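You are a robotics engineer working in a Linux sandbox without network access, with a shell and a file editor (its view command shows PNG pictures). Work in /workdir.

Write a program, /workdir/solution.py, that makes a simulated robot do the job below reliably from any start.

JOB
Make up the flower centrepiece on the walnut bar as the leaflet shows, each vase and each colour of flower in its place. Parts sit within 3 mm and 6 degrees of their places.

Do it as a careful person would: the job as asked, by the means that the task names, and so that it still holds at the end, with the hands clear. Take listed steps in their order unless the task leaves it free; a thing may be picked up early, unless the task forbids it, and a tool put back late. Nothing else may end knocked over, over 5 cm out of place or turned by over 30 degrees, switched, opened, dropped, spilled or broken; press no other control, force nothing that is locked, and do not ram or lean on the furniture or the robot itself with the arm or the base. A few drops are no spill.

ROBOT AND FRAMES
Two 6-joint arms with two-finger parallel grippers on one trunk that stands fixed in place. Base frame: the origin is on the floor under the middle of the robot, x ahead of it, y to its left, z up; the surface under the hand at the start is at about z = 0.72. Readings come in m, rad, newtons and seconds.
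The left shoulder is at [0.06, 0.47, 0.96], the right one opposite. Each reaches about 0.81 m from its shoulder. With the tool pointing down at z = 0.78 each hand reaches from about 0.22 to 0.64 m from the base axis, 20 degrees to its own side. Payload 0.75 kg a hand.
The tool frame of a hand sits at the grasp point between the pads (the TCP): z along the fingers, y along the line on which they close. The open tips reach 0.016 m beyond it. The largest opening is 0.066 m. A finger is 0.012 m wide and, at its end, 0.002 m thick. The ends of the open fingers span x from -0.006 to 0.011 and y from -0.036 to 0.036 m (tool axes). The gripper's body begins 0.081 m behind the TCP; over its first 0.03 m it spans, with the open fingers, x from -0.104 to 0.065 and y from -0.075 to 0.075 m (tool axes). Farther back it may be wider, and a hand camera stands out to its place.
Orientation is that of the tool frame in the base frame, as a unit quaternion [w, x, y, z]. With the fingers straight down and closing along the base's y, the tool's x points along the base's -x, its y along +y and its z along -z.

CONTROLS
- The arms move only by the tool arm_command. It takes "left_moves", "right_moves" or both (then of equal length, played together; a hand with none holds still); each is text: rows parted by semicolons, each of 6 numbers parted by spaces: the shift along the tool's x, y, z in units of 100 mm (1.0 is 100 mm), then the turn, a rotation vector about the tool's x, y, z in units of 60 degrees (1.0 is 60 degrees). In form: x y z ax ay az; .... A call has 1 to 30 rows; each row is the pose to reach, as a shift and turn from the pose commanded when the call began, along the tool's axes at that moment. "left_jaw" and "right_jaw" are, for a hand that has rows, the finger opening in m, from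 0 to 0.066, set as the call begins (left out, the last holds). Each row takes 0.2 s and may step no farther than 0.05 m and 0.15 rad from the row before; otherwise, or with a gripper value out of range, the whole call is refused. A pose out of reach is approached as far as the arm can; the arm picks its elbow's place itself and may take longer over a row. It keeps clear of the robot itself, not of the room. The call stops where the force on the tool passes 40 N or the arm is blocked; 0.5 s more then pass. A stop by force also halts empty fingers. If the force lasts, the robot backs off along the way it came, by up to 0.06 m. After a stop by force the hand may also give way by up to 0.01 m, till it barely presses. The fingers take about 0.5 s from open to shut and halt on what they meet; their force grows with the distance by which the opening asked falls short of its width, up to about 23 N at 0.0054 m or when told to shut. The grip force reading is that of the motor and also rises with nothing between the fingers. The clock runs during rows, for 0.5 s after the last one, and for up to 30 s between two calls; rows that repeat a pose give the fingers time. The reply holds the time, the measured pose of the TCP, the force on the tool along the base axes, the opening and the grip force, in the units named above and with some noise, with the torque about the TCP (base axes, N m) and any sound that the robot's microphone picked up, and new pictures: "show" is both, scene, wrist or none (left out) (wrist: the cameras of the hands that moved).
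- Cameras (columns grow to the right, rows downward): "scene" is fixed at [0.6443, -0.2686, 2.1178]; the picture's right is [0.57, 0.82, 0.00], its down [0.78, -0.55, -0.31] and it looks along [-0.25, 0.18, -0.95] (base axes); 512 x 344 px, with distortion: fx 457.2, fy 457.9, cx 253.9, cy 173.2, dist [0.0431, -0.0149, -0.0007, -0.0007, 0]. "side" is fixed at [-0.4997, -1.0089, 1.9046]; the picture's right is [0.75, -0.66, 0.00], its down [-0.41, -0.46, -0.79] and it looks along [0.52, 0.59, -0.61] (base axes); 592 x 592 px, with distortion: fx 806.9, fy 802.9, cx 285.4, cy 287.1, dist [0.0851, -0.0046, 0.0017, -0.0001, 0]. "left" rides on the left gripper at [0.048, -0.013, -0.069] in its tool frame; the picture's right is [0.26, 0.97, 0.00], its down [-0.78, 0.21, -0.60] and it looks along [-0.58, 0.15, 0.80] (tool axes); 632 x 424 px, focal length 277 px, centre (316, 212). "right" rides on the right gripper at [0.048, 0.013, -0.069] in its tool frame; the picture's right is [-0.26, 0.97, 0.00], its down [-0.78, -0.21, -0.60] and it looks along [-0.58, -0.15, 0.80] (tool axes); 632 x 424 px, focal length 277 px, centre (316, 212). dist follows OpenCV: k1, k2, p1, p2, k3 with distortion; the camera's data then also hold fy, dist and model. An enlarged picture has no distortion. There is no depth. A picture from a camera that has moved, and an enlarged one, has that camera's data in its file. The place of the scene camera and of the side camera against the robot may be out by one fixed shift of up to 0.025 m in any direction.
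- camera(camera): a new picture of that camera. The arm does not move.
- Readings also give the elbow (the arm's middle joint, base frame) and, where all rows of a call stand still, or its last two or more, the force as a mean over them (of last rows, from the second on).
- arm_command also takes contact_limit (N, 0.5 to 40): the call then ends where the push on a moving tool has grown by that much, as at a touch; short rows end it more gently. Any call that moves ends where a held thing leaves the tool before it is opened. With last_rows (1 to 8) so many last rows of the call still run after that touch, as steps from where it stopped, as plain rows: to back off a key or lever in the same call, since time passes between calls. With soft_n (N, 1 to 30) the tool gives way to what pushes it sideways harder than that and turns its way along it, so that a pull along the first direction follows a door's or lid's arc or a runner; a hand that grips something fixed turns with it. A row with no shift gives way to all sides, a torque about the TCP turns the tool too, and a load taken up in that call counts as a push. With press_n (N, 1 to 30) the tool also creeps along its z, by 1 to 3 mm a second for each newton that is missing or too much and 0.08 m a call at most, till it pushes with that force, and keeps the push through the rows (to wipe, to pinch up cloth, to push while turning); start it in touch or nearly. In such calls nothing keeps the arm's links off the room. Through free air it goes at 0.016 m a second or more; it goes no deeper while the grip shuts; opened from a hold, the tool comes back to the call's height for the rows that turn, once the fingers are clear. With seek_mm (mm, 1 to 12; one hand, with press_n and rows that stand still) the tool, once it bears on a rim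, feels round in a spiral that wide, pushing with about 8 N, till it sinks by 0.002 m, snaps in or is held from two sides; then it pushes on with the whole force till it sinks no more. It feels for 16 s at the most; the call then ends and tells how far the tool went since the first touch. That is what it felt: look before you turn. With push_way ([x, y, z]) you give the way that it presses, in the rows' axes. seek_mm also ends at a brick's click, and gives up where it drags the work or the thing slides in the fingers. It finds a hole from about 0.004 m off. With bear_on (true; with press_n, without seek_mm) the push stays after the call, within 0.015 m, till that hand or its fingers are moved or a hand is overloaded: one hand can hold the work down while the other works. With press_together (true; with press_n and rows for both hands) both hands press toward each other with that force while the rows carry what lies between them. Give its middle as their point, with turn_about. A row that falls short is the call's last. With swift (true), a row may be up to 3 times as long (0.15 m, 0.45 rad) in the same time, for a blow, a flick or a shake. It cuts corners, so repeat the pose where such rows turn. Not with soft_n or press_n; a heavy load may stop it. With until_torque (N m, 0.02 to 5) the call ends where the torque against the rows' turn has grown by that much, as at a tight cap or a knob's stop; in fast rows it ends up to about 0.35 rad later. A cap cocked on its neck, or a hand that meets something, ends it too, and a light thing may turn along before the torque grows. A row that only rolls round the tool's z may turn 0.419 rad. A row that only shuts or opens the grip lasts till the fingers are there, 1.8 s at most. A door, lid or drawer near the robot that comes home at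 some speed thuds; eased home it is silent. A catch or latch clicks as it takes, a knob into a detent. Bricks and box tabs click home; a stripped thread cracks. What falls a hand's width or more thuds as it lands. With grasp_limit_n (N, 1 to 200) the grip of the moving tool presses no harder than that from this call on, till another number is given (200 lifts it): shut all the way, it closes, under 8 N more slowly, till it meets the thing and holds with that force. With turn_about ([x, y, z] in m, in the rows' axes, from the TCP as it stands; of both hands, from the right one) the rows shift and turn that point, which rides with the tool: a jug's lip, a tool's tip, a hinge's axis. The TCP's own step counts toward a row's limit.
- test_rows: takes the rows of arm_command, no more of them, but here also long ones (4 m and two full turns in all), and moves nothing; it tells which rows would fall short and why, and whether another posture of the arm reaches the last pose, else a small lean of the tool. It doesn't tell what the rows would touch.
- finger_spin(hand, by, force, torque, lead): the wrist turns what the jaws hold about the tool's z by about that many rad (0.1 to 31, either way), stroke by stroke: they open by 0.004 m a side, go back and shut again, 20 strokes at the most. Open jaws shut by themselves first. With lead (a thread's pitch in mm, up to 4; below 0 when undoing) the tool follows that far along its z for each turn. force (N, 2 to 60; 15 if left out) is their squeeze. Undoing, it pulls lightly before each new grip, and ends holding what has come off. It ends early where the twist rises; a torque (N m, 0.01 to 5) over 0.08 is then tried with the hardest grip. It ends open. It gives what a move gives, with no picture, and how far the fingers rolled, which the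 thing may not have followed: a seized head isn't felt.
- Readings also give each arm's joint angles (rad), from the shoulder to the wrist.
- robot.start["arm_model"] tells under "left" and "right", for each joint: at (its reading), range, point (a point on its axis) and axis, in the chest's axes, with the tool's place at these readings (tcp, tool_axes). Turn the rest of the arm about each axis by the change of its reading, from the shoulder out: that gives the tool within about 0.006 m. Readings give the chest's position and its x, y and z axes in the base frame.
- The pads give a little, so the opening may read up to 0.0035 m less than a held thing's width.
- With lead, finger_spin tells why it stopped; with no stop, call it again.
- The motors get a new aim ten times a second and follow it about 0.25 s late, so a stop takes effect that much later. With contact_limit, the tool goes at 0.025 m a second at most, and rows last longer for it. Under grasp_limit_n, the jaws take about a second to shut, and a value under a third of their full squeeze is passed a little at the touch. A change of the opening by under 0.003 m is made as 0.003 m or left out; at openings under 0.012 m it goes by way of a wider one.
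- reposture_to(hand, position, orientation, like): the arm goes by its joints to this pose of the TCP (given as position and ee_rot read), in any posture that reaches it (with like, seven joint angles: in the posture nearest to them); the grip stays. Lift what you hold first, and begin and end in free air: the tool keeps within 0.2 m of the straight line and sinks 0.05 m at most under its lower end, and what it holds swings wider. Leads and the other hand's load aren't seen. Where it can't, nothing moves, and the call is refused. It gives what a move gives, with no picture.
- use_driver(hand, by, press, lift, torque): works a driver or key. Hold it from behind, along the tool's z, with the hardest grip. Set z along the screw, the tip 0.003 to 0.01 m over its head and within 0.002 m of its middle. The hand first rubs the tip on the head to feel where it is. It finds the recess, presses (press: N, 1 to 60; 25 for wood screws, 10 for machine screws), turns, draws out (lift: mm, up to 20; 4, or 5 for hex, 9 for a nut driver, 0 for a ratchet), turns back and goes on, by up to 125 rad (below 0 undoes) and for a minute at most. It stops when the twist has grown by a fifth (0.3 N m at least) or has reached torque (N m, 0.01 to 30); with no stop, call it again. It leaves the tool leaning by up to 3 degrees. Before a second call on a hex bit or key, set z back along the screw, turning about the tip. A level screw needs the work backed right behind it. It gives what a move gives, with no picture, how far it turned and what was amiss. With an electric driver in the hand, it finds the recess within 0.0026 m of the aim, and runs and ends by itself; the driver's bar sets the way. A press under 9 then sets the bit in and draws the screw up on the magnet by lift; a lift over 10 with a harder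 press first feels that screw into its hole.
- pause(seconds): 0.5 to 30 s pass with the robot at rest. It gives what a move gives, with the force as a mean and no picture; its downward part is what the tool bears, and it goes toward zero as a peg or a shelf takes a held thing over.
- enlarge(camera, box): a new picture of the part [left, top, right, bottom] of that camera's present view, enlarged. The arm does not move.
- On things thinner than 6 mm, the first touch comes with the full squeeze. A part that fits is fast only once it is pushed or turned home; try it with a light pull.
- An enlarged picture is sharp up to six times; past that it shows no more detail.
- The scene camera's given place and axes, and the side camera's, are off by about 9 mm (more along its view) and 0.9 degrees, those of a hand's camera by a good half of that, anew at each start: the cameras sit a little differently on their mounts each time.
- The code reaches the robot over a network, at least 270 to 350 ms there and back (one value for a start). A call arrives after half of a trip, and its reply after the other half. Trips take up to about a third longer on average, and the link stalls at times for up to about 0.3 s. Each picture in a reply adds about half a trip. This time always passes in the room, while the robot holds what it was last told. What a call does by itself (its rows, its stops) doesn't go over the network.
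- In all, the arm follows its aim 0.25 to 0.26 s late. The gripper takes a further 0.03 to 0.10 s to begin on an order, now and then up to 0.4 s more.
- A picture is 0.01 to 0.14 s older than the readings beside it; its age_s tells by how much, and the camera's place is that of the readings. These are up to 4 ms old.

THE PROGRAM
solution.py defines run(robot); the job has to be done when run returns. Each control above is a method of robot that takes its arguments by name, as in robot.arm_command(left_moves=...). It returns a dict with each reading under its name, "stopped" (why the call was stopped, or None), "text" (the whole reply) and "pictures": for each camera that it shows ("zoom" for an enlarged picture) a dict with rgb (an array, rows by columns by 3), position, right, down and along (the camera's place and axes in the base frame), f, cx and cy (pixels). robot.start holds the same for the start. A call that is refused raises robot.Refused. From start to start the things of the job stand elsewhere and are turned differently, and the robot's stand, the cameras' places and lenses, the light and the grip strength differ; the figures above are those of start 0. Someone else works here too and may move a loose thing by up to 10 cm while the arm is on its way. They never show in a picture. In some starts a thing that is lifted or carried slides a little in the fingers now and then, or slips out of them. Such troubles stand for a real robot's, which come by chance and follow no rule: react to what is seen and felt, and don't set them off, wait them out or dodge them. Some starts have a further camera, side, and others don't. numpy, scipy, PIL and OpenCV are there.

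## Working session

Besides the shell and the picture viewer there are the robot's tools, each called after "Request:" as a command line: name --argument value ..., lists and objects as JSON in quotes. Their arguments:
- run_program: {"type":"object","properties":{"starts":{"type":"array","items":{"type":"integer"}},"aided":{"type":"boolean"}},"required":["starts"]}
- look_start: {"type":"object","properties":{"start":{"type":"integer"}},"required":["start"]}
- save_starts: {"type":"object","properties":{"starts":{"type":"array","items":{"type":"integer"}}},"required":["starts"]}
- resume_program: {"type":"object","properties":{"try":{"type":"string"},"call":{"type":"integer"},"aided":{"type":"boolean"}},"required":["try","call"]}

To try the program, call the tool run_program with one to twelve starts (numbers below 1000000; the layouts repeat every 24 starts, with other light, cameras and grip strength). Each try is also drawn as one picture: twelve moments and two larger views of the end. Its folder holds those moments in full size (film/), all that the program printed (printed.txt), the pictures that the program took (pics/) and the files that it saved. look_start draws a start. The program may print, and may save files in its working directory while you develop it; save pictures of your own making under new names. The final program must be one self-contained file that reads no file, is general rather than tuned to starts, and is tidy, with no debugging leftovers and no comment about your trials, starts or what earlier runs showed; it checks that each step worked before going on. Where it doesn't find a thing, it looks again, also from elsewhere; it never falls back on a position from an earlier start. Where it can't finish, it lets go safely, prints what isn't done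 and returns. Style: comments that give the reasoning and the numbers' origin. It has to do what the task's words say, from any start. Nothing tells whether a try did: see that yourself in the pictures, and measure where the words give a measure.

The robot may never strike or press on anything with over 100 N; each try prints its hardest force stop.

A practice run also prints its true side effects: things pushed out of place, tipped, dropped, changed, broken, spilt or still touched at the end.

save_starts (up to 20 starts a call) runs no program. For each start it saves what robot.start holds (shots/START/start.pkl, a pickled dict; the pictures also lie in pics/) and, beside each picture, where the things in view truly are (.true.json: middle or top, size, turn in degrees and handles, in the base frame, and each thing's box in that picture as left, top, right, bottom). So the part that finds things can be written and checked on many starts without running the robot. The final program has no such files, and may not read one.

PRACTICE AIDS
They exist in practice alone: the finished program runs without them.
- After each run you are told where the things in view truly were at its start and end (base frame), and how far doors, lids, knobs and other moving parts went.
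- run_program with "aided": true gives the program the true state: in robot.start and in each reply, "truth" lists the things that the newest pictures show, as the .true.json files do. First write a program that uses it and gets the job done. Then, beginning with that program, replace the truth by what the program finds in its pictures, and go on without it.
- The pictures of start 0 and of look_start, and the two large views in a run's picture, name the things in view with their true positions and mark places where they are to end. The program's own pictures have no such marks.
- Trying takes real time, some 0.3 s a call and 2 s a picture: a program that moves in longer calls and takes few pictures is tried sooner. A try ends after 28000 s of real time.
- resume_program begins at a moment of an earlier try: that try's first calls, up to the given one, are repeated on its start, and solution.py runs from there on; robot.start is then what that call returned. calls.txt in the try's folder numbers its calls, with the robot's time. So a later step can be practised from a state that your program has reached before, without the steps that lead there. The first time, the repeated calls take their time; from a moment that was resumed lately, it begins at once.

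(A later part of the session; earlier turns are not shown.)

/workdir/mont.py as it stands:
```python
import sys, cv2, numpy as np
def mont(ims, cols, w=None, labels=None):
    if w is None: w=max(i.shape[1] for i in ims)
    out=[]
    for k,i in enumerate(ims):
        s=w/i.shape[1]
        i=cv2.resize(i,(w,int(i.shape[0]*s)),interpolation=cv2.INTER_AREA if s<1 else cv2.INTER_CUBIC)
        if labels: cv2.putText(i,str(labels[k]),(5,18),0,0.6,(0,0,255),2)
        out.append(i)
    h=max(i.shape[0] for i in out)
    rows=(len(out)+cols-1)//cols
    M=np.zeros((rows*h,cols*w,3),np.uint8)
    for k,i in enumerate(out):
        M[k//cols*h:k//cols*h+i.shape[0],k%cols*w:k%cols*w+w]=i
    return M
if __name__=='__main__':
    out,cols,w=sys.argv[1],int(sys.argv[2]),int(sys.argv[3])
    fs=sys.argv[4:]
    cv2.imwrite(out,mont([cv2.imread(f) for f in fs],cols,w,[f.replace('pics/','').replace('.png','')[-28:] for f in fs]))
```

```bash
cd /workdir && cat src/j_skills.py
```

```text
# ------------------------------------------------------------------------- taking and placing

WIDE = (10, 6, 4, 3, 2, 2)  # reaches in pixels for a fit that may start 3 mm off
NO_SHIFT = np.zeros((1, 3))


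def around(part):
    """A few points just outside a part, to be kept in sight."""
    return np.vstack([part.foot + h * part.axis + (part.radius + 0.002) * ring(6) @ frame_about(part.axis).T
                      for h in np.linspace(part.sunk + 0.004, part.height + 0.002, 3)])


def level_shifts(most):
    steps = np.arange(-most, most + 0.0001, 0.001)
    return grid(steps, steps, [0])


class Worker(Workplace):
    def locate(self, part, views, group):
        """Measure a part at rest.  Its group shares the error that the scene camera left."""
        found = self.search(views, [group], level_shifts(0.014))
        seen, tip = found[group.index(part)], 0.002
        if part.kind == "flower":  # from above only its head was seen, and it leans by 3 degrees
            seen, tip = self.search_tips(views, seen, HEART_HEIGHT, 0.075, level_shifts(0.004)), 0.03
        seen, share = self.measure(seen, views, [0.003, 0.003, 0.0007, tip, tip])
        if share < 0.55:
            raise Setback("the %s is not where it was" % part.kind)
        note("locate", (1000 * (seen.foot - part.foot)).round(1), share)  #DBG
        for known, moved in zip(group, found):
            known.foot = moved.foot
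        part.foot, part.axis = seen.foot, seen.axis

    def take(self, part, grasp, heading):
        """Look at a part from above, measure it again from close by, grip it and lift it clear."""
        arm = grasp.arm
        # A thin stem shows only its bearing, so the first look at it is from another side.
        flower = part.kind == "flower"
        first = self.watch(arm, around(part), heading + flower * np.pi / 2, 0.9)
        self.locate(part, [first], [p for p in self.parts if p is part or p.place is None and part.place is None
                                    and norm(p.foot - part.foot) < 0.13])
        merit, heading = grasp.best_heading(part, grasp.opening, self.things(part))
        note("take", part.kind, grasp.name, np.degrees(heading).round(), merit)  #DBG
        if merit < 0:
            raise Setback("no room for the fingers at the %s" % part.kind)
        self.come_near(part, grasp, heading)
        self.locate(part, [arm.look()] + [first] * flower, [part])
        self.close_on(part, grasp, heading)
        part.place = None
        self.set_bar(self.bar)
        tcp, axes = arm.pose()
        arm.glide(tcp + part.way_out(), axes, 0.005, free=not part.sunk)
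        part.sunk = 0.0

    def come_near(self, part, grasp, heading):
        tcp, axes = grasp.pose(part.foot, heading, part.axis)
        self.travel(grasp.arm, grasp.arm.solve(tcp - BACK_OFF * axes[:, 2], axes), jaw=grasp.opening)

    def close_on(self, part, grasp, heading):
        arm = grasp.arm
        tcp, axes = grasp.pose(part.foot, heading, part.axis)
        arm.home_in(tcp - 0.8 * BACK_OFF * axes[:, 2], axes, 0.002, tries=3)
        arm.glide(tcp, axes, 0.006)
        arm.home_in(tcp, axes, 0.0012)
        arm.set_jaw(0)
        note("shut", (1000 * (arm.pose()[0] - tcp) @ axes).round(1), arm.width)  #DBG
        arm.grasp = copy.copy(grasp)
        if not self.fits(arm):
            self.back_off(arm, grasp.opening)
            raise Setback("the fingers did not close on the %s" % part.kind)
        arm.hold(part)
        arm.grasp.foot[1] -= (arm.grasp.foot + grasp.height * arm.grasp.axis)[1]  # the fingers centre it

    @staticmethod
    def fits(arm):
        """Whether the fingers' opening is that of the part; their pads give by up to 0.0035."""
        return max(arm.grasp.thickness - 0.0045, 0.0005) < arm.width < arm.grasp.thickness + 0.003

    @staticmethod
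    def back_off(arm, opening):
        arm.set_jaw(opening)
        tcp, axes = arm.pose()
        arm.glide(tcp - BACK_OFF * axes[:, 2], axes)

    def both_views(self, arm, part):
        middle = part.foot + (part.sunk + min((part.height - part.sunk) / 2, 0.04)) * part.axis
        return [arm.look(), self.other(arm).look(middle, 0.14)]

    def check_grip(self, arm, socket=None):
        """Measure how the held part lies in the fingers, with the cameras of both hands."""
        views = self.both_views(arm, arm.carried())
        part = arm.carried()
        if not self.fits(arm):
            raise Setback("the %s is no longer in the fingers" % part.kind)
        spread = [0.002] * 3 + [0.03] * 2
        best = self.measure(part, views, spread, socket, WIDE)
        if best[1] < 0.78:  # the pads may have tipped it
            found = self.search_tips(views, part, arm.grasp.height, 0.12, NO_SHIFT)
            best = max(best, self.measure(found, views, spread, socket), key=lambda m: m[1])
        if best[1] < 0.72:  # it may have slid between the pads and turned about the line that joins them
            tcp, axes = arm.pose()
            pivot = tcp + arm.grasp.beyond * axes[:, 2]
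            turns = [from_rotvec(angle * axes[:, 1]) for angle in sorted(np.arange(-0.9, 0.91, 0.025), key=abs)]
            steps = np.arange(-0.021, 0.0211, 0.001)
            found, = self.search(views, [[part.at(pivot + r @ (part.foot - pivot), r @ part.axis)] for r in turns],
                                 grid(steps, [0], steps) @ axes.T)
            best = max(best, self.measure(found, views, spread, socket), key=lambda m: m[1])
        if best[1] < 0.45:
            raise Setback("the %s cannot be made out in the fingers" % part.kind)
        slid = norm(best[0].foot - part.foot) > 0.004 or angle_between(best[0].axis, part.axis) > 0.09
        part.foot, part.axis = best[0].foot, best[0].axis
        arm.hold(part)
        return slid

    def bring_over(self, arm, goal, heading, axis=UP):
        """Hold the part over its goal, with the other hand's camera watching from the side."""
        mouth = goal.foot + goal.sunk * UP
        # The gap allows for a part that has slid down in the fingers on the way.
        self.travel(arm, arm.solve(*arm.grasp.pose(mouth + 0.022 * UP, heading, axis)))
        targets = np.vstack([mouth + h * UP + (goal.radius + 0.003) * ring(6) for h in (0.003, 0.018, 0.03)])
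        self.watch(self.other(arm), targets, heading + np.pi / 2, 0.45, arm.grasp.solids(goal, heading))
        if self.check_grip(arm, goal.place):
            raise Replan()

    def let_go(self, arm):
        arm.carried()
        arm.held = None
        self.back_off(arm, arm.grasp.release)

    @staticmethod
    def set_down(arm, level):
        """Lower the held part till its foot bears lightly on that level: 2 mm on is about 0.3 N."""
        drop = arm.carried().foot[2] - level + 0.002
        arm.follow(arm.shifted(arm.grasp.foot, np.linspace(0.2, 1, 5)[:, None] * -drop * UP, (0, 1, 1)), free=False)

    def stand_down(self, arm, goal, heading):
        """Stand the held part on the table."""
        part = arm.held
        self.bring_over(arm, goal, heading)
        arm.glide(*arm.grasp.pose(goal.foot + 0.005 * UP, heading), 0.004)
        arm.home_in(*arm.grasp.pose(goal.foot + 0.005 * UP, heading), 0.002, arm.grasp.foot, 4)
        self.set_down(arm, TABLE)
        note("stood", (1000 * (arm.carried().foot - goal.foot)).round(1), np.degrees(part.axis[:2]).round(1))  #DBG
        self.let_go(arm)
        part.foot[2], part.axis = TABLE, UP

    def insert(self, arm, goal, heading, lean):
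        """Put the held vase, cup or tealight into its hole.

        The play is less than the arm's own scatter.  So the part is leant, its low edge is dipped
        into the hole a little short of the far wall and slid against that wall with about 1 N;
        the rim centres it and it drops in.  Only then is it stood upright and lowered.
        """
        part, grasp = arm.held, arm.grasp
        way = np.sign(lean) * unit((goal.foot - arm.shoulder) * [1, 1, 0])
        axis = unit(UP + abs(lean) * way)
        depth = LOWERED[part.kind]
        self.bring_over(arm, goal, heading, axis)

        def mouth():
            return self.seat(part.kind, goal.place).foot + goal.sunk * UP

        def state(tag):  #DBG
            F = turn(2, arm.q[0])  #DBG
            note(tag, (1000 * (arm.carried().foot - mouth()) @ F).round(1), np.degrees(part.axis @ F)[:2].round(1))  #DBG
        note("insert", part.kind, goal.place, arm.side, lean, arm.q.round(2))  #DBG
        for attempt in range(5):
            arm.glide(*grasp.pose(mouth() + 0.006 * UP - 0.0025 * way, heading, axis), 0.004)
            if self.check_grip(arm, goal.place):
                raise Replan()
            arm.home_in(*grasp.pose(mouth() + 0.005 * UP - 0.0025 * way, heading, axis), [0.001, 0.0005, 0.002],
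                        grasp.foot, 14)
            state("home")  #DBG
            down = (mouth()[2] - 0.0065 - arm.carried().foot[2]) * UP
            shifts = [share * down for share in (0.2, 0.4, 0.6, 0.8, 1, 1)]
            shifts += [down + slide * way for slide in np.linspace(0.0006, 0.006, 10)]
            arm.follow(arm.shifted(grasp.foot, shifts, (0, 1, 1)), free=False)
            state("slid")  #DBG
            if (mouth() - arm.carried().foot)[2] > 0.002:
                if part.kind != "tealight":  # which has play enough to lie down by itself
                    arm.glide(*grasp.pose(mouth() - depth * UP, heading), 0.003, free=False)
                    state("upright")  #DBG
                part.sunk = (mouth() - arm.carried().foot)[2]
                self.check_grip(arm, goal.place)
                state("seen")  #DBG
                off = arm.carried().foot - mouth()
                loose = part.kind == "tealight"
                if (off[2] < min(-0.4 * depth, -0.0025) and norm(off[:2]) < 0.0025 + 0.002 * loose
                        and part.axis[2] > np.cos(0.1 + LEAN["tealight"] * loose)):
                    note("inserted", part.kind, goal.place, attempt)  #DBG
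                    return
            self.draw_out(arm, mouth()[2])
        raise Setback("the %s would not go in" % part.kind)

    def plant(self, arm, goal, heading):
        """Lower the held flower into its vase till its foot hangs 1 mm over the bottom."""
        part, grasp = arm.held, arm.grasp
        self.bring_over(arm, goal, heading)

        def bottom():
            return self.seat("flower", goal.place).foot

        def state(tag):  #DBG
            note(tag, (1000 * (arm.carried().foot - bottom()) @ self.bar.axes).round(1), np.degrees(part.axis @ self.bar.axes)[:2].round(1))  #DBG
        note("insert", part.kind, goal.place, arm.side, 0, arm.q.round(2))  #DBG
        arm.glide(*grasp.pose(bottom() + (BORE_DEPTH + 0.008) * UP, heading), 0.004)
        if self.check_grip(arm, goal.place):
            raise Replan()
        arm.home_in(*grasp.pose(bottom() + (BORE_DEPTH + 0.006) * UP, heading), 0.0015, grasp.foot, 6)
        part.sunk = BORE_DEPTH - 0.006
        for _ in range(5):
            arm.glide(*grasp.pose(bottom() + 0.006 * UP + 0.05 * goal.axis * [1, 1, 0], heading, goal.axis), 0.005)
            self.check_grip(arm, goal.place)
            state("lowered")  #DBG
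            off, lean = arm.carried().foot - bottom(), part.axis * [1, 1, 0]
            if norm(off[:2]) > 0.007 or off[2] > 0.02:
                self.draw_out(arm, bottom()[2] + BORE_DEPTH)
                raise Setback("the stem missed the vase")
            # The wrist does not set the lean to better than 0.01, so the foot is placed to suit it.
            if abs(norm(lean) - FLOWER_LEAN) < 0.011:
                tcp, axes = arm.pose()
                shift = min(STEM_AT_RIM - BORE_DEPTH * norm(lean), 0.002) * unit(lean) + 0.001 * UP - off
                if arm.home_in(tcp + shift, axes, 0.0007, grasp.foot, 16):
                    break
        state("home")  #DBG
        note("inserted", part.kind, goal.place, 0)  #DBG

    @staticmethod
    def draw_out(arm, level):
        """Raise the held part along its axis till its foot is clear over that level."""
        part = arm.carried()
        tcp, axes = arm.pose()
        part.sunk = 0.0
        arm.glide(tcp + max(level + 0.008 - part.foot[2], 0.002) * part.axis, axes, 0.004, free=False)

    def judge(self, part, views, most_tilt):
        """Measure a part that was left at its place, and note whether it sits as it should.

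        Tells whether it could be made out.
        """
        goal = self.seat(part.kind, part.place)
        part.sunk, spread = goal.sunk, [0.002, 0.002, 0.002, 0.05, 0.05]
        seen, share = part.at(goal.foot, UP), 0.0
        if part.kind == "flower":
            found = self.search_tips(views, seen, BORE_DEPTH, 0.18, level_shifts(0.006))
            seen, share = self.measure(found, views, spread, part.place)
        else:
            seen, share = self.measure(seen, views, spread, part.place, (3, 2, 2))
            if share < 0.75:  # it may have caught on the rim
                found = self.search_tips(views, part.at(goal.foot, UP), 0, 0.24, grid([0], [0], np.arange(0, 0.016, 0.001)))
                seen, share = max((seen, share), self.measure(found, views, spread, part.place), key=lambda m: m[1])
        off, tilt = seen.foot - self.seat(part.kind, part.place).foot, angle_between(seen.axis, UP)
        note("END", part.kind, part.place, (1000 * off @ self.bar.axes).round(1), np.degrees(seen.axis @ self.bar.axes)[:2].round(1), share)  #DBG
        if share < 0.55:
            return False
        # The job allows 3 mm; the rest is left for the error of this measurement.
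        part.seated = abs(off[2]) < 0.002 and norm(off[:2]) < 0.0027 and tilt < np.radians(most_tilt)
        if part.seated and part.kind != "flower":
            seen = self.seat(part.kind, part.place)
        part.foot, part.axis = seen.foot, seen.axis
        return True

    def inspect(self, parts, most_tilt):
        """Judge placed parts with both hands' cameras, from the front left and the front right.

        Returns those that could not be made out.
        """
        targets = np.vstack([around(part)[::1 + len(parts) // 4] for part in parts])
        ahead = self.bar.place[2] + np.pi / 2
        for arm in self.arms:
            self.watch(arm, targets, ahead - 0.7 * arm.out, 0.55)
        unseen = []
        for index in sorted({part.place for part in parts}):
            here = [part for part in parts if part.place == index]
            low, high = BAR_TOP, max(part.top[2] for part in here)
            views = [arm.look(self.bar.socket(index) + (high - low) / 2 * UP, high - low + 0.07) for arm in self.arms]
            unseen += [part for part in here if not self.judge(part, views, most_tilt)]
        return unseen

    def hand_over(self, giver, spot, heading, grasp):
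        """Pass the held flower to the other hand, in the air."""
        part, taker = giver.held, grasp.arm
        self.travel(giver, giver.solve(*giver.grasp.pose(spot, heading)))
        self.watch(taker, around(giver.carried()), heading + np.pi / 2, 0.35)
        if self.check_grip(giver):
            raise Replan()
        giver.home_in(*giver.grasp.pose(spot, heading), 0.004, tries=2)
        merit, heading = grasp.best_heading(giver.carried(), grasp.opening,
                                            self.things(part) + giver.grasp.solids(part, heading))
        note("hand over", merit, grasp.name, giver.grasp.name)  #DBG
        if merit < 0:
            raise Setback("no room to take the flower over")
        self.come_near(part, grasp, heading)
        if self.check_grip(giver):
            raise Replan()
        self.close_on(part, grasp, heading)
        self.let_go(giver)
```

```bash
cd /workdir && cat src/k_job.py; cat harness.py dev.py build.py
```

```text
# ------------------------------------------------------------------------------------- the job

# The leaflet's steps: the kind of part, its colour, and the sockets that it goes to.
STEPS = [("tall", None, (1, 3, 5)), ("short", None, (0, 2, 4, 6)), ("cup", None, (7, 8, 9)),
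         ("tealight", None, (7, 8, 9)), ("flower", "red", (3, 1, 5)), ("flower", "yellow", (0, 6)),
         ("flower", "white", (2, 4))]
# The tilt in degrees at which a part is set anew.  The job allows 6, but a flower's foot creeps, so
# that its tilt grows by a twentieth in 100 s.
FRESH_TILT, LAST_TILT = 4.4, 5.4
Option = collections.namedtuple("Option", "merit grasp heading lean")


class Job(Worker):
    def __init__(self, robot):
        super().__init__(robot)
        self.table = None  # an outline within which there surely is table
        self.blame = collections.Counter()  # for the part at hand: what has been tried in vain
        self.trying = None

    def prepare(self):
        for arm in self.arms:
            arm.settle_at(arm.parked())
        bar = spot_bar(self.camera.look())
        if bar is None:
            raise Setback("the bar is not to be seen")
        self.bar = calibrate(self.arms, bar)
        self.camera.calibrate(self.bar)
        self.survey()
        # The table's edges are not known, but it surely lies between the things that stand on it.
        corners = [self.bar.top + self.bar.axes @ (BAR_HALF * [x, y, 0]) for x in (-1, 1) for y in (-1, 1)]
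        feet = [part.foot + part.radius * out for part in self.parts for out in ring(8)]
        self.table = cv2.convexHull(np.array(corners + feet, np.float32)[:, :2].copy())

    def holder(self):
        return next((arm for arm in self.arms if arm.held), None)

    def find_bar(self):
        """Check from above that the bar is where it was; if it is not, look for it all over."""
        for anywhere in (False, True):
            bar = spot_bar(self.camera.look(), self.bar.filled) if anywhere else self.bar
            if bar:
                self.set_bar(bar)
                view = self.camera.look(bar.top, 0.34)
                sight = Sight(lambda x: (view, bar.moved(x)), range(3), self.hidden_from(view, bar))
                x, _ = fit([sight], np.zeros(3), [0.005, 0.005, 0.02], WIDE)
                agreed, shown = sight.agreement(x)
                note("find_bar" if not anywhere else "NB bar moved", agreed, shown, (1000 * x).round(1))  #DBG
                if agreed > 0.6 * shown:
                    if anywhere or norm(x * [1, 1, 0.15]) > 0.002:  # else the hands' measurement is better
                        self.set_bar(bar.moved(x))
                    return
        raise Setback("the bar is not to be seen")

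    def survey(self):
        """Look at the table from above with both arms out of the way."""
        self.park(*self.arms)
        self.find_bar()
        known = [part for part in self.parts if part.place is not None] + [arm.held for arm in self.arms if arm.held]
        loose = [part.top for part in self.parts if part not in known]
        for points in [loose] * bool(loose) + [None]:
            view = self.camera.overview(self.bar, points)
            self.block = spot_block(view, self.bar) or self.block
            self.leaflet = self.leaflet or spot_leaflet(view, self.bar)
            self.parts = known + spot_parts(view, self.bar, self.block, known)
            if len(self.parts) == 20:
                break
        note("survey", points is None, len(self.parts), dict(collections.Counter(p.colour or p.kind for p in self.parts if p.place is None)))  #DBG
        self.view = view  #DBG

    def options(self, part, grasps, leaving, *without):
        """The ways of taking a part, or of leaving it there, the best first."""
        holder = self.holder()
        if holder and part is holder.held:
            return [Option(1.0, grasp, None, 0.0) for grasp in grasps if grasp is holder.grasp]
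        solids = self.things(part, holder and holder.held, *without)
        lean = 0.0
        if leaving and part.place is not None:
            lean, depth = LEAN[part.kind], LOWERED[part.kind]
            part = part.at(part.foot + (part.sunk - depth) * UP, part.axis)
            part.sunk = depth
        found = []
        for grasp in grasps:
            # Leaning inward needs less reach, but the part drops in less surely.
            for sign, worth in ((1, 1.0), (-1, 0.6))[:1 + bool(lean)]:
                merit, heading = grasp.best_heading(part, grasp.release if leaving else grasp.opening, solids, sign * lean)
                if merit > 0:
                    worth *= grasp.worth * 0.75 ** self.blame[grasp.name]
                    if grasp.by_stem and leaving and part.place is not None:
                        worth *= 0.55  # pads that leave a stem often flick it over
                    found.append(Option(worth * merit, grasp, heading, sign * lean))
                if merit > 0.6:
                    break
        return sorted(found, key=lambda option: -option.merit)

    def grasps(self, kind):
        """The grasps to be had at once: the one that a hand has on the part, or else all."""
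        holder = self.holder()
        return [holder.grasp] if holder else [grasp for arm in self.arms for grasp in grasps_for(arm, kind)]

    def pair_up(self, parts, leavings):
        """The best part to take with a grasp that also suits one of the ways of leaving it."""
        best = (0, None, None, None)
        for leaving in leavings:
            for part in parts:
                if leaving.merit > best[0] + 0.03:
                    for taking in self.options(part, [leaving.grasp], False):
                        merit = min(leaving.merit, taking.merit + 0.1)
                        if merit > best[0]:
                            best = (merit, part, taking, leaving)
        return best

    def free_spots(self, part):
        """Places on the table that both arms reach, the roomiest and nearest first."""
        spots = grid(*workplace(self.bar, 0.01), [TABLE])
        spots = spots[[cv2.pointPolygonTest(self.table, tuple(spot[:2]), True) > 0.004 for spot in spots]]
        room = nearest(self.things(), spots + 0.008 * UP) - part.radius
        far = np.max([norm((spots - arm.shoulder)[:, :2]) for arm in self.arms], 0)
        merit = np.where(room > 0.012, np.minimum(room, 0.045) - 0.3 * far, -np.inf)
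        while merit.max() > -np.inf:
            spot = spots[merit.argmax()]
            yield Part(part.kind, spot)
            merit[norm(spots - spot) < 0.025] = -np.inf

    def by_table(self, parts, leavings):
        """A first leg to a place on the table from where one of the leavings can be reached."""
        best = (0, None, None, None, None)
        for spot in itertools.islice(self.free_spots(parts[0]), 8):
            second = self.pair_up([spot], leavings)[0]
            if second > best[0]:
                first = self.pair_up(parts, self.options(spot, self.grasps(spot.kind), True))
                if min(first[0], second) > best[0]:
                    best = (min(first[0], second),) + first[1:] + (spot,)
            if best[0] > 0.8 * min(leavings[0].merit, 0.8):
                break
        return best

    def meeting(self, giving, taking):
        """Where between the arms, and with which heading of the giver, a flower is best passed."""
        best, solids = (0, None, None), self.things(giving.arm.held)
        for spot in grid([0.36, 0.44, 0.29], [0], [0.80, 0.86]):
            flower = Part("flower", spot)
            if nearest(solids, part_points(flower)).min() > 0.025:
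                merit, heading = giving.best_heading(flower, giving.release, solids)
                if merit > best[0]:
                    giver = giving.solids(flower, heading)
                    merit = min(merit, taking.best_heading(flower, taking.opening, solids + giver)[0])
                    best = max(best, (merit, spot, heading), key=lambda m: m[0])
            if best[0] > 0.6:
                break
        return best

    def by_hand(self, parts, leavings):
        """A first grasp on a flower, from which the other hand can take it for one of the leavings."""
        pairs = [(min(leaving.merit, taking.merit + 0.1), part, taking, leaving)
                 for part in parts for taking in self.options(part, self.grasps("flower"), False)
                 for leaving in leavings if taking.grasp.arm is not leaving.grasp.arm
                 and abs(taking.grasp.height - leaving.grasp.height) > 0.025]
        best, met = (0, None, None, None, None, None), {}
        for merit, part, taking, leaving in sorted(pairs, key=lambda p: -p[0]):
            key = taking.grasp.name, leaving.grasp.name
            if merit > best[0] + 0.05 and key not in met and len(met) < 16:
                met[key], spot, heading = self.meeting(taking.grasp, leaving.grasp)
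                if met[key] > 0 and min(merit, met[key] + 0.1) > best[0]:
                    best = (min(merit, met[key] + 0.1), part, taking, leaving, spot, heading)
        return best

    def advance(self, kind, colour, index):
        """One move toward filling that socket: take a part, pass it on, or put it in."""
        snap("advance", self, kind, colour, index)  #DBG
        goal, holder = self.seat(kind, index), self.holder()
        alike = [part for part in self.parts if (part.kind, part.colour) == (kind, colour)]
        askew = [part for part in alike if part.place == index]
        parts = [holder.held] if holder else askew or [part for part in alike if part.place is None]
        if not parts:
            raise Setback("no %s is to be seen" % kind)
        leavings = self.options(goal, [grasp for arm in self.arms for grasp in grasps_for(arm, kind)], True, *askew)
        direct = self.pair_up(parts, self.options(goal, [holder.grasp], True) if holder else leavings)
        relay = (0,)
        if leavings and direct[0] < 0.6 * leavings[0].merit:
            relay = (self.by_hand if kind == "flower" else self.by_table)(parts, leavings)
        plan = direct if direct[0] >= 0.7 ** (1 + self.blame["relay"]) * relay[0] else relay
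        merit, part, taking, leaving = plan[:4]
        note("=== plan", kind, colour, index, "held" if holder else "free", leavings and leavings[0].merit, "direct", direct[0], "relay", relay[0])  #DBG
        if merit == 0:
            raise Setback("no way to bring a %s to socket %d" % (kind, index))
        self.trying = taking.grasp.name
        if not holder:
            self.take(part, taking.grasp, taking.heading)
        elif plan is direct:
            self.put_in(holder, goal, leaving)
        else:
            if kind == "flower":
                self.hand_over(holder, *plan[4:], leaving.grasp)
            else:
                self.stand_down(holder, plan[4], leaving.heading)
            self.blame["relay"] += 1

    def put_in(self, arm, goal, leaving):
        part = arm.held
        if part.kind == "flower":
            self.plant(arm, goal, leaving.heading)
        else:
            self.insert(arm, goal, leaving.heading, leaving.lean)
        self.let_go(arm)
        part.place, part.sunk = goal.place, goal.sunk
        self.set_bar(self.bar)
        if not self.judge(part, self.both_views(arm, goal), FRESH_TILT):
            self.confirm([part], FRESH_TILT)
        if not part.seated:
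            raise Setback("the %s does not sit right" % part.kind)

    def confirm(self, parts, most_tilt):
        """Inspect placed parts, the doubtful ones again from elsewhere.  What still cannot be made
        out is not at its place; it is forgotten, and the next survey looks for it."""
        for part in self.inspect(parts, most_tilt):
            self.setbacks += 1
            if self.inspect([part], most_tilt):
                note("NB gone", part.kind, part.place)  #DBG
                part.seated = False
                self.parts.remove(part)
                self.set_bar(self.bar)

    def to_do(self):
        done = [(part.kind, part.place) for part in self.parts if part.seated]
        return [(kind, colour, index) for kind, colour, places in STEPS for index in places if (kind, index) not in done]

    def recover(self):
        """Forget a part that has left the fingers; the next survey looks for it."""
        for arm in self.arms:
            if arm.held and not self.fits(arm):
                note("NB lost", arm.held.kind, arm.carried().foot.round(3), arm.width)  #DBG
                if not self.other(arm).held:
                    self.parts.remove(arm.held)
                arm.held = None

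    def fill(self, step):
        """Work at one socket until it is filled, or raise the last setback."""
        self.blame.clear()
        self.setbacks, upset = 0, False
        for _ in range(60):
            try:
                if upset or not self.holder():
                    self.survey()
                upset, self.trying = False, None
                if step in self.to_do():
                    self.advance(*step)
            except Replan:
                note("REPLAN")  #DBG
            except (Setback, self.robot.Refused) as setback:
                note("SETBACK", setback)  #DBG
                self.blame[self.trying] += 1
                self.recover()
                self.setbacks, upset = self.setbacks + 1, True
                if self.setbacks > 8:
                    raise
            if step not in self.to_do():
                return
        raise Setback("the %s keeps sliding in the fingers" % step[0])

    def work(self):
        self.prepare()
        dump(self)  #DBG
        for _ in range(5):
            while self.to_do():
                self.fill(self.to_do()[0])
            note("NB inspect")  #DBG
            self.park(*self.arms)
            self.setbacks = 0
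            self.confirm(list(self.parts), LAST_TILT)
            if not self.to_do():
                break


def run(robot):
    job = Job(robot)
    try:
        job.work()
    except (Setback, robot.Refused) as setback:
        print("Given up:", setback)
    job.park(*job.arms)
    print("left", len(job.to_do()))


# ---- development harness (not part of the final program) ----
import pickle as _pk, time as _tm, traceback as _tb
np.set_printoptions(precision=4, suppress=True, linewidth=200)
_S = {'n': 0, 'f': None, 't': 0, 'pics': {}, 'snaps': None}
def note(*a):
    s = '[%d %.0fs] ' % (_S['n'], _S['t']) + ' '.join(('%.4f' % x if isinstance(x, float) else str(x)) for x in a)
    if _S['f']: _S['f'].write(s + '\n'); _S['f'].flush()
    else: print(s)
def _pack(r):
    d = dict(r); d['pictures'] = {c: dict(p, rgb=cv2.imencode('.png', np.asarray(p['rgb']), [cv2.IMWRITE_PNG_COMPRESSION, 1])[1]) for c, p in (r.get('pictures') or {}).items()}
    return d
class _Logged:
    def __init__(s, robot):
        s.r = robot; s.start = robot.start; s.Refused = robot.Refused; s.f = open('log.pkl', 'wb'); _pk.dump(('start', {}, _pack(s.start)), s.f)
    def __getattr__(s, name):
        def call(**k):
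            _S['n'] += 1
            try: r = getattr(s.r, name)(**k)
            except s.Refused as e:
                _pk.dump((name, k, {'refused': str(e)}), s.f); s.f.flush(); note('REFUSED', name, e); raise
            _S['pics'].update({id(p['rgb']): (_S['n'], c, p['rgb'].shape) for c, p in (r.get('pictures') or {}).items()})
            _S['t'] = r.get('time', _S['t']); _pk.dump((name, k, _pack(r)), s.f); s.f.flush(); return r
        return call
_run = run
def run(robot):
    _S['f'] = open('notes.txt', 'w'); _S['snaps'] = open('snaps.pkl', 'wb'); t0 = _tm.time()
    try: _run(_Logged(robot))
    except Exception:
        note(_tb.format_exc()); print('CRASH', _tb.format_exc()[-300:])
    if 'truth' in robot.start:
        T = robot.camera(camera='scene')['truth']; b = [t for t in T if 'bar' in t['name']]
        if b:
            B = Bar(*b[0]['centre'][:2], np.radians(b[0]['yaw'])); o = []
            for t in T:
                if t is not b[0]:
                    c = np.array(t['centre']); d = [norm((c - B.socket(i))[:2]) for i in range(10)]; i = int(np.argmin(d))
                    if 'chrys' in t['name'] or d[i] > .003 or t['tilt'] > 2: o.append('%s%d:%.0f/%d' % (t['name'][:2], i, 1000 * d[i], t['tilt']))
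            note('TRUTH', len(T), ' '.join(sorted(o)))
    note('END real %.0f s cpu %.0f s' % (_tm.time() - t0, _tm.process_time()))
def dump(job):
    v = job.view; d = dict(v.__dict__, smooth=None, rgb=np.clip(v.rgb, 0, 255).astype(np.uint8))
    _pk.dump((d, job.bar.place, [a.calibration for a in job.arms], job.camera.correction), open('ov.pkl', 'wb'))
import io as _io
class _Out(_pk.Pickler):
    def persistent_id(s, o):
        if isinstance(o, type) and globals().get(o.__name__) is o and o.__module__ not in ('builtins',) and not o.__module__.startswith(('scipy', 'numpy')): return ('cls', o.__name__)
        if isinstance(o, _Logged): return ('robot',)
        if isinstance(o, np.ndarray) and o.ndim == 3 and o.size > 50000:
            k = _S['pics'].get(id(o))
            return ('img',) + (k[:2] if k and o.dtype == np.uint8 else (None, None))
class _In(_pk.Unpickler):
    robot = None; images = None
    def persistent_load(s, k):
        if k[0] == 'cls': return globals()[k[1]]
        if k[0] == 'robot': return s.robot
        return s.images(*k[1:]) if s.images and k[1] is not None else np.zeros((424, 632, 3), np.uint8)
def snap(tag, *a):
    if not _S['snaps']: return
    b = _io.BytesIO(); _Out(b).dump(a); _pk.dump((_S['n'], tag, b.getvalue()), _S['snaps']); _S['snaps'].flush()
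def unsnap(b, robot=None, images=None):
    u = _In(_io.BytesIO(b)); u.robot, u.images = robot, images; return u.load()
"""offline helpers: S=code() current sources; log(run); replay(run, upto)"""
import glob,pickle,cv2,numpy as np,types,sys,os
from mont import mont
def code(path=None,extra=None):
    src=open(path).read() if path else ''.join(open(f).read() for f in sorted(glob.glob('/workdir/src/[a-y]_*.py')))+(open(extra).read() if extra else '')+open('/workdir/harness.py').read()
    m=types.ModuleType('sol'); sys.modules['sol']=m; open('/tmp/sol_%d.py'%os.getpid(),'w').write(src); exec(compile(src,'/tmp/sol_%d.py'%os.getpid(),'exec'),m.__dict__); return m
def rundir(r): return sorted(glob.glob(f'/workdir/runs/*{r}'))[-1]
def log(r):
    out=[]; f=open(rundir(r)+'/log.pkl','rb')
    while True:
        try: out.append(pickle.load(f))
        except Exception: return out
def unpack(r):
    d=dict(r); d['pictures']={c:dict(p,rgb=cv2.imdecode(p['rgb'],1)) for c,p in r.get('pictures',{}).items()}; return d
class Halt(BaseException): pass
class Replay:
    class Refused(Exception): pass
    def __init__(s,L,S,upto=10**9): s.L=L; s.i=0; s.start=unpack(L[0][2]); s.upto=upto; s.S=S
    def __getattr__(s,name):
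        def call(**k):
            if s.i>=s.upto or s.i+1>=len(s.L): raise Halt()
            s.i+=1; n,a,r=s.L[s.i]; s.S._S['n']=s.i
            if n!=name: print('DIVERGED at',s.i,n,name); raise Halt()
            if 'refused' in r: raise s.Refused(r['refused'])
            return unpack(r)
        return call
def save(ims,cols,w=None,f='/workdir/v/m.png',labels=None):
    cv2.imwrite(f,mont([np.ascontiguousarray(np.clip(i,0,255).astype(np.uint8)[:,:,::-1]) for i in ims],cols,w,labels))
def draw(sight,x,im=None,k=1):
    view,thing=sight.model(x); im=cv2.resize(view.rgb,None,fx=k,fy=k,interpolation=cv2.INTER_CUBIC) if im is None else im
    px=view.project(thing.outline(view.eye).points); good=np.zeros(len(px),bool); good[np.where(sight.used)[0][abs(sight.misses(x))<1]]=True
    for p,g in zip(px[sight.shown],good[sight.shown]): cv2.circle(im,tuple(np.round((p+.5)*k-.5).astype(int)),max(1,k//2+(k>3)*int(view.focal[0]>400)),(0,255,0) if g else (255,0,255),-1)
    return im
def snaps(r):
    out=[]; f=open(rundir(r)+'/snaps.pkl','rb')
    while True:
        try: out.append(pickle.load(f))
        except Exception: return out
def restore(S,L,b):
    a=S.unsnap(b,None,lambda n,c:cv2.imdecode(L[n][2]['pictures'][c]['rgb'],1))
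    for p in a[0].parts+[x for x in a if isinstance(x,S.Part)]:
        p.radius,p.height,p.mouth,p.chamfer=S.SHAPES[p.kind]; p.__dict__.setdefault('seated',p.place is not None)
    for x in a:
        for v in (x if isinstance(x,list) else [x]):
            if isinstance(v,S.View): v.smooth=cv2.GaussianBlur(v.rgb.astype(np.float32),(0,0),.7)
    return a
def sub(f,a,b,n=1):
    s=open('/workdir/'+f).read(); assert s.count(a)==n or n==0 and a in s,(f,s.count(a),a); open('/workdir/'+f,'w').write(s.replace(a,b))
def crops(S,part,views,Z,size=(600,460),raw=False):
    sights,x=S._S['last']; ims=[]
    for i,v in enumerate(views):
        k=4; im=cv2.resize(v.rgb,None,fx=k,fy=k,interpolation=cv2.INTER_CUBIC)
        if not raw:
            for sg in sights[i::len(views)]: im=draw(sg,x,im,k)
        c=v.project(part.foot+part.axis*(part.height+part.sunk)/2)*k; h=Z*v.scale(part.middle)*k/2; g=size[1]/2/h
        im=cv2.warpAffine(im,np.array([[g,0,size[0]/2-g*c[0]],[0,g,size[1]/2-g*c[1]]]),size,flags=cv2.INTER_AREA)
        ims.append(im[::-1,::-1] if v.axes[2,1]>0 else im)
    return ims
import glob,sys,re
src=''.join(open(f).read() for f in sorted(glob.glob('/workdir/src/[a-y]_*.py')))
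mode=sys.argv[1] if len(sys.argv)>1 else 'dev'
if mode=='final':
    src=''.join(l for l in src.splitlines(True) if not l.rstrip().endswith('#DBG'))
else:
    if len(sys.argv)>2: src+=open(sys.argv[2]).read()
    src+=open('/workdir/harness.py').read()
compile(src,'solution.py','exec')
open('/workdir/solution.py','w').write(src); print(len(src.splitlines()),'lines')
```

```bash
cd /workdir && grep -h TRUTH runs/*025*/notes.txt | cut -c1-200; cat ex/sum.py; cat ex/ms2.py; cat ex/bar.py; cat ex/fl2.py; cat ex/dry.py
```

```text
[2027 4051s] TRUTH 16 ch1:6/8 ch2:6/8 ch3:5/6 ch4:6/8 ch5:5/8 ch6:6/9 ch7:146/81
[827 1961s] TRUTH 16 ch6:156/3 ch6:158/3 ch6:207/3 ch6:214/3 ch6:214/3 ch6:227/3 ch6:254/3
[1654 3678s] TRUTH 16 ch0:4/2 ch1:5/3 ch2:6/5 ch3:4/2 ch4:6/4 ch5:4/4 ch6:6/3
[423 773s] TRUTH 16 ca7:183/0 ch6:206/3 ch6:210/3 ch6:258/3 ch6:263/3 ch6:266/3 ch9:222/3 ch9:279/3 sh0:128/91 sh0:179/0
[1121 2339s] TRUTH 16 ch1:5/4 ch3:4/3 ch6:146/4 ch6:149/81 ch6:183/4 ch6:184/4 ch6:198/4
[847 1993s] TRUTH 16 ca9:5/34 ch6:156/3 ch6:197/3 ch6:213/3 ch6:223/3 ch6:245/3 ch9:224/3 ch9:275/3
[1692 3495s] TRUTH 16 ch0:5/5 ch1:5/4 ch2:5/3 ch3:5/3 ch4:5/5 ch5:5/3 ch6:5/3
[2136 4225s] TRUTH 16 ch0:5/4 ch1:5/4 ch2:5/5 ch3:4/4 ch4:6/3 ch5:3/3 ch6:7/5
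[766 1706s] TRUTH 16 ch6:160/3 ch6:172/3 ch6:194/3 ch6:218/3 ch6:225/3 ch6:226/3 ch6:245/3
[1505 3207s] TRUTH 16 ch6:116/3 ch6:152/3 ch6:174/3 ch6:178/3 ch6:193/3 ch6:199/3 ch6:232/3
[1103 2324s] TRUTH 16 ch3:4/2 ch6:173/4 ch6:208/4 ch6:223/4 ch6:252/4 ch6:299/4 ch9:272/4
[758 1745s] TRUTH 16 ch6:103/3 ch6:156/3 ch6:161/3 ch6:172/3 ch6:199/3 ch6:203/3 ch6:238/3
import sys,glob,re,math
for d in sorted(glob.glob('/workdir/runs/%s*'%sys.argv[1])):
    o=[]; t=open(d+'/notes.txt').read().splitlines()
    for l in t:
        m=re.match(r'\[(\d+) (\d+)s\] (.*)',l)
        if not m: continue
        n,x=m[1],m[3]; w=x.split()
        if w[0]=='inserted': o.append('%s%s'%(w[1][:2],w[2])+('x%d@%s'%(int(w[3])+1,n) if w[3]!='0' else ''))
        elif w[0]=='stood': o.append('>')
        elif w[0]=='hand': o.append('H')
        elif w[0]=='REPLAN': o.append('R@'+n)
        elif w[0]=='NB': o.append('<%s@%s>'%(x[3:60],n))
        elif w[0]=='SETBACK': o.append('{%s@%s}'%(x[8:70],n))
        elif w[0]=='TRUTH': o.append('\n   '+x)
        elif w[0]=='Traceback': o.append('CRASH '+t[-3][:80])
        elif w[0]=='END' and w[1]!='real':
            v=[float(f) for f in re.findall(r'-?\d+\.\d*',x)]; tilt=math.hypot(v[3],v[4])
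            if w[1]=='flower': o.append('%.1fd'%tilt)
            if max(abs(v[0]),abs(v[1]),abs(v[2]))>1.5+.5*(w[1]=='flower') or tilt>2.5+3*(w[1]=='flower') or v[5]<.6: o.append('(%s@%s)'%(' '.join('%g'%round(f,1) for f in v),n))
        elif w[0]=='END': o.append('| %ss sim, %s real'%(m[2],w[2]))
    print(d.split('_')[-1],' '.join(o))
"""ms2.py run:call .. : crops of the LAST measure() at these calls, redone"""
import sys; sys.path.insert(0,'/workdir')
import dev,numpy as np,os
S=dev.code(); ims=[]; labels=[]
for a in sys.argv[1:]:
    r,n=a.split(':'); L=dev.log(r)
    b=[b for k,tag,b in dev.snaps(r) if tag=='measure' and k==int(n)][int(os.environ.get('I',-1))]
    job,part,views,*rest=dev.restore(S,L,b)
    try: part=job.measure(part,views,*rest)[0]
    except S.Setback as e: print(e)
    c=dev.crops(S,part,views,float(os.environ.get('Z',.12)),raw=bool(os.environ.get('RAW'))); ims+=c; labels+=[n]*len(c)
dev.save(ims,int(os.environ.get('C',4)),int(os.environ.get('W',400)),labels=labels)
import sys; sys.path.insert(0,'/workdir')
import dev,numpy as np,glob
S=dev.code()
for d in sorted(glob.glob('/workdir/runs/%s*'%sys.argv[1])):
    r=d.split('/')[-1]; o=[]; b0=None; last=np.zeros(3)
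    for k,tag,b in dev.snaps(r):
        J=S.unsnap(b)[0]; b0=b0 or J.bar
        e=np.r_[((J.bar.top-b0.top)@b0.axes)[:2],.15*(J.bar.place[2]-b0.place[2])]*1000
        if abs(e-last).max()>2: o.append('%d%s:%s'%(k,tag[0],','.join('%.0f'%x for x in e))); last=e
    print(r[9:],' '.join(o))
import sys; sys.path.insert(0,'/workdir')
import glob,re,math,dev,numpy as np
S=dev.code(); rows=[]
for d in sorted(glob.glob('/workdir/runs/%s*'%sys.argv[1])):
    t=open(d+'/notes.txt').read().splitlines(); L=None
    for i,l in enumerate(t):
        if 'inserted flower' in l:
            L=L or dev.log(d.split('/')[-1]); n=int(l.split()[0][1:]); idx=int(l.split()[4])
            tk=[x for x in t[:i] if '] take ' in x or 'hand over' in x][-1]; g=re.search(r"\('(\w+)', ([\d.]+), (\d+)\)",tk)
            b=[x for x in L[0][2]['truth'] if 'bar' in x['name']][0]; B=S.Bar(*b['centre'][:2],np.radians(b['yaw'])); s=B.socket(idx)
            w,x,y,z=L[n+1][2][g[1]+'_ee_rot']; A=S.Rotation.from_quat([x,y,z,w]).as_matrix(); Y=S.unit(A[:,1]*[1,1,0]); H=np.cross(Y,S.UP)
            o=[]; c0=None
            for k in (n,n+1,n+2,n+3):
                f=[x for x in L[k][2].get('truth',[]) if 'chrys' in x['name'] and S.norm((np.array(x['centre'])-s)[:2])<.015]
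                if f: c=np.array(f[0]['centre']); c0=c if c0 is None else c0; o.append('%d(%2.0f,%2.0f)'%(f[0]['tilt'],(c-c0)@H*1000,(c-c0)@Y*1000))
                else: o.append('   -    ')
            lean=B.axes[:,1]*(1 if idx%2 else -1)
            rows.append((int(g[3]),'%s %4d %s/%s fl%d lean.Y %4.1f %s'%(d[-2:],n,g[1][0],g[3],idx,lean@Y,' '.join(o))))
for r in sorted(rows): print(r[1])
"""planner + travel dry run on saved overviews (no robot)"""
import sys; sys.path.insert(0,'/workdir')
import dev,numpy as np,pickle,glob,cv2,time,os,traceback
S=dev.code(); V=int(os.environ.get('V',0)); N=[]
def note(*a):
    N.append(a)
    if V: print(*[round(x,3) if isinstance(x,float) else x for x in a])
S.note=note
class R: Refused=KeyError
def send(s,aims,jaw=None,**k):
    if jaw is not None: s.jaw=s.width=jaw
def follow(s,path,free=True,jaw=None):
    S.apart=min(S.apart,S.clearance(s,np.array(path),s.width,S.arm_solids(S.J.other(s)),floor=0).min())
    s.joints=path[-1]-s.calibration[:6]; S.rows+=len(path); send(s,0,jaw)
S.Arm.follow=follow; S.Arm.send=send; S.Arm.look=lambda *a:None; S.rows=0
S.Job.locate=lambda *a:None
def cg(s,arm,socket=None):
    p=arm.carried()
    if p.kind=='tealight' and p.sunk: p.foot=s.seat(p.kind,socket).foot; arm.hold(p)
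S.Job.check_grip=cg
def fits(arm): arm.width=arm.grasp.thickness; return True
def judge(s,p,v,t):
    g=s.seat(p.kind,p.place); p.foot,p.axis,p.seated=g.foot,S.unit(S.UP+2*(g.axis-S.UP)),True; return True
S.Job.fits=staticmethod(fits); S.Job.judge=judge
def layout(n):
    fs=[f for f in sorted(glob.glob('/workdir/runs/*/ov.pkl')) if int(f.split('start')[1].split('/')[0])%24==n]
    if not fs: return None
    d,b,cal,_=pickle.load(open(fs[-1],'rb')); v=S.View.__new__(S.View); v.__dict__=d; v.smooth=cv2.GaussianBlur(v.rgb.astype(np.float32),(0,0),.7)
    r=R(); r.start=dev.log(fs[-1].split('/')[-2])[0][2]; J=S.J=S.Job(r); S.apart=1; S.Job.find_bar=lambda s:None
    for a,c in zip(J.arms,cal): a.calibration=c; a.joints=a.parked()-c[:6]; a.settle_at=lambda q:None
    J.camera.look=lambda *a:None; J.camera.calibrate=lambda b:None; J.camera.overview=lambda *a:v; J.find_bar=lambda:None
    S.spot_bar=lambda *a:S.Bar(*b); S.calibrate=lambda a,b:b
    J.prepare(); J.survey=lambda:J.park(*J.arms); return J
if __name__=='__main__':
  for n in map(int,sys.argv[1:]):
    S.rows=0; J=layout(n); t=time.time(); out=[]
    if J is None: continue
    while J.to_do():
        step=J.to_do()[0]; N.clear(); ok=True
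        try: J.fill(step)
        except S.Setback: ok=False
        sb=['{%s}'%a[1] for a in N if a[0]=='SETBACK']
        if not ok:
            out.append('\n   %s%d FAIL %s'%(step[0][:2],step[2],sb[0]))
            p=[a.held for a in J.arms if a.held] or [p for p in J.parts if (p.kind,p.colour,p.place)==(step[0],step[1],None)]
            for a in J.arms: a.held=None; a.joints=a.parked()-a.calibration[:6]
            if not p: break
            p=p[0]; p.place=step[2]; judge(J,p,0,0); J.set_bar(J.bar); continue
        pl=[a for a in N if a[0]=='=== plan']; ins=[a for a in N if a[0]=='insert'][-1]; worst=min(a[3] for a in N if a[0]=='way')
        g=J.arms[ins[3]=='right'].grasp.name
        out.append('%s%d:%s%s%d%s%s%s%s'%(step[0][:2],step[2],'>'*sum(a[0]=='stood' for a in N)+'h'*sum(a[0]=='hand over' for a in N),ins[3][0].upper(),10*pl[-1][7],'-'*bool(ins[4]<0),'s'*bool(step[0]=='flower' and g[1]<.1),'!'*bool(worst<-.003),''.join(sb)))
    N.clear(); J.park(*J.arms); J.confirm(list(J.parts),5); out.append(str([(a[1][0],round(a[2],2),a[3],a[4].round().tolist()) for a in N if a[0]=='watch'])+' apart %.3f'%S.apart)
    print(n,J.bar.place.round(2),'%ds %d rows'%(time.time()-t,S.rows),' '.join(out),flush=True)
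```

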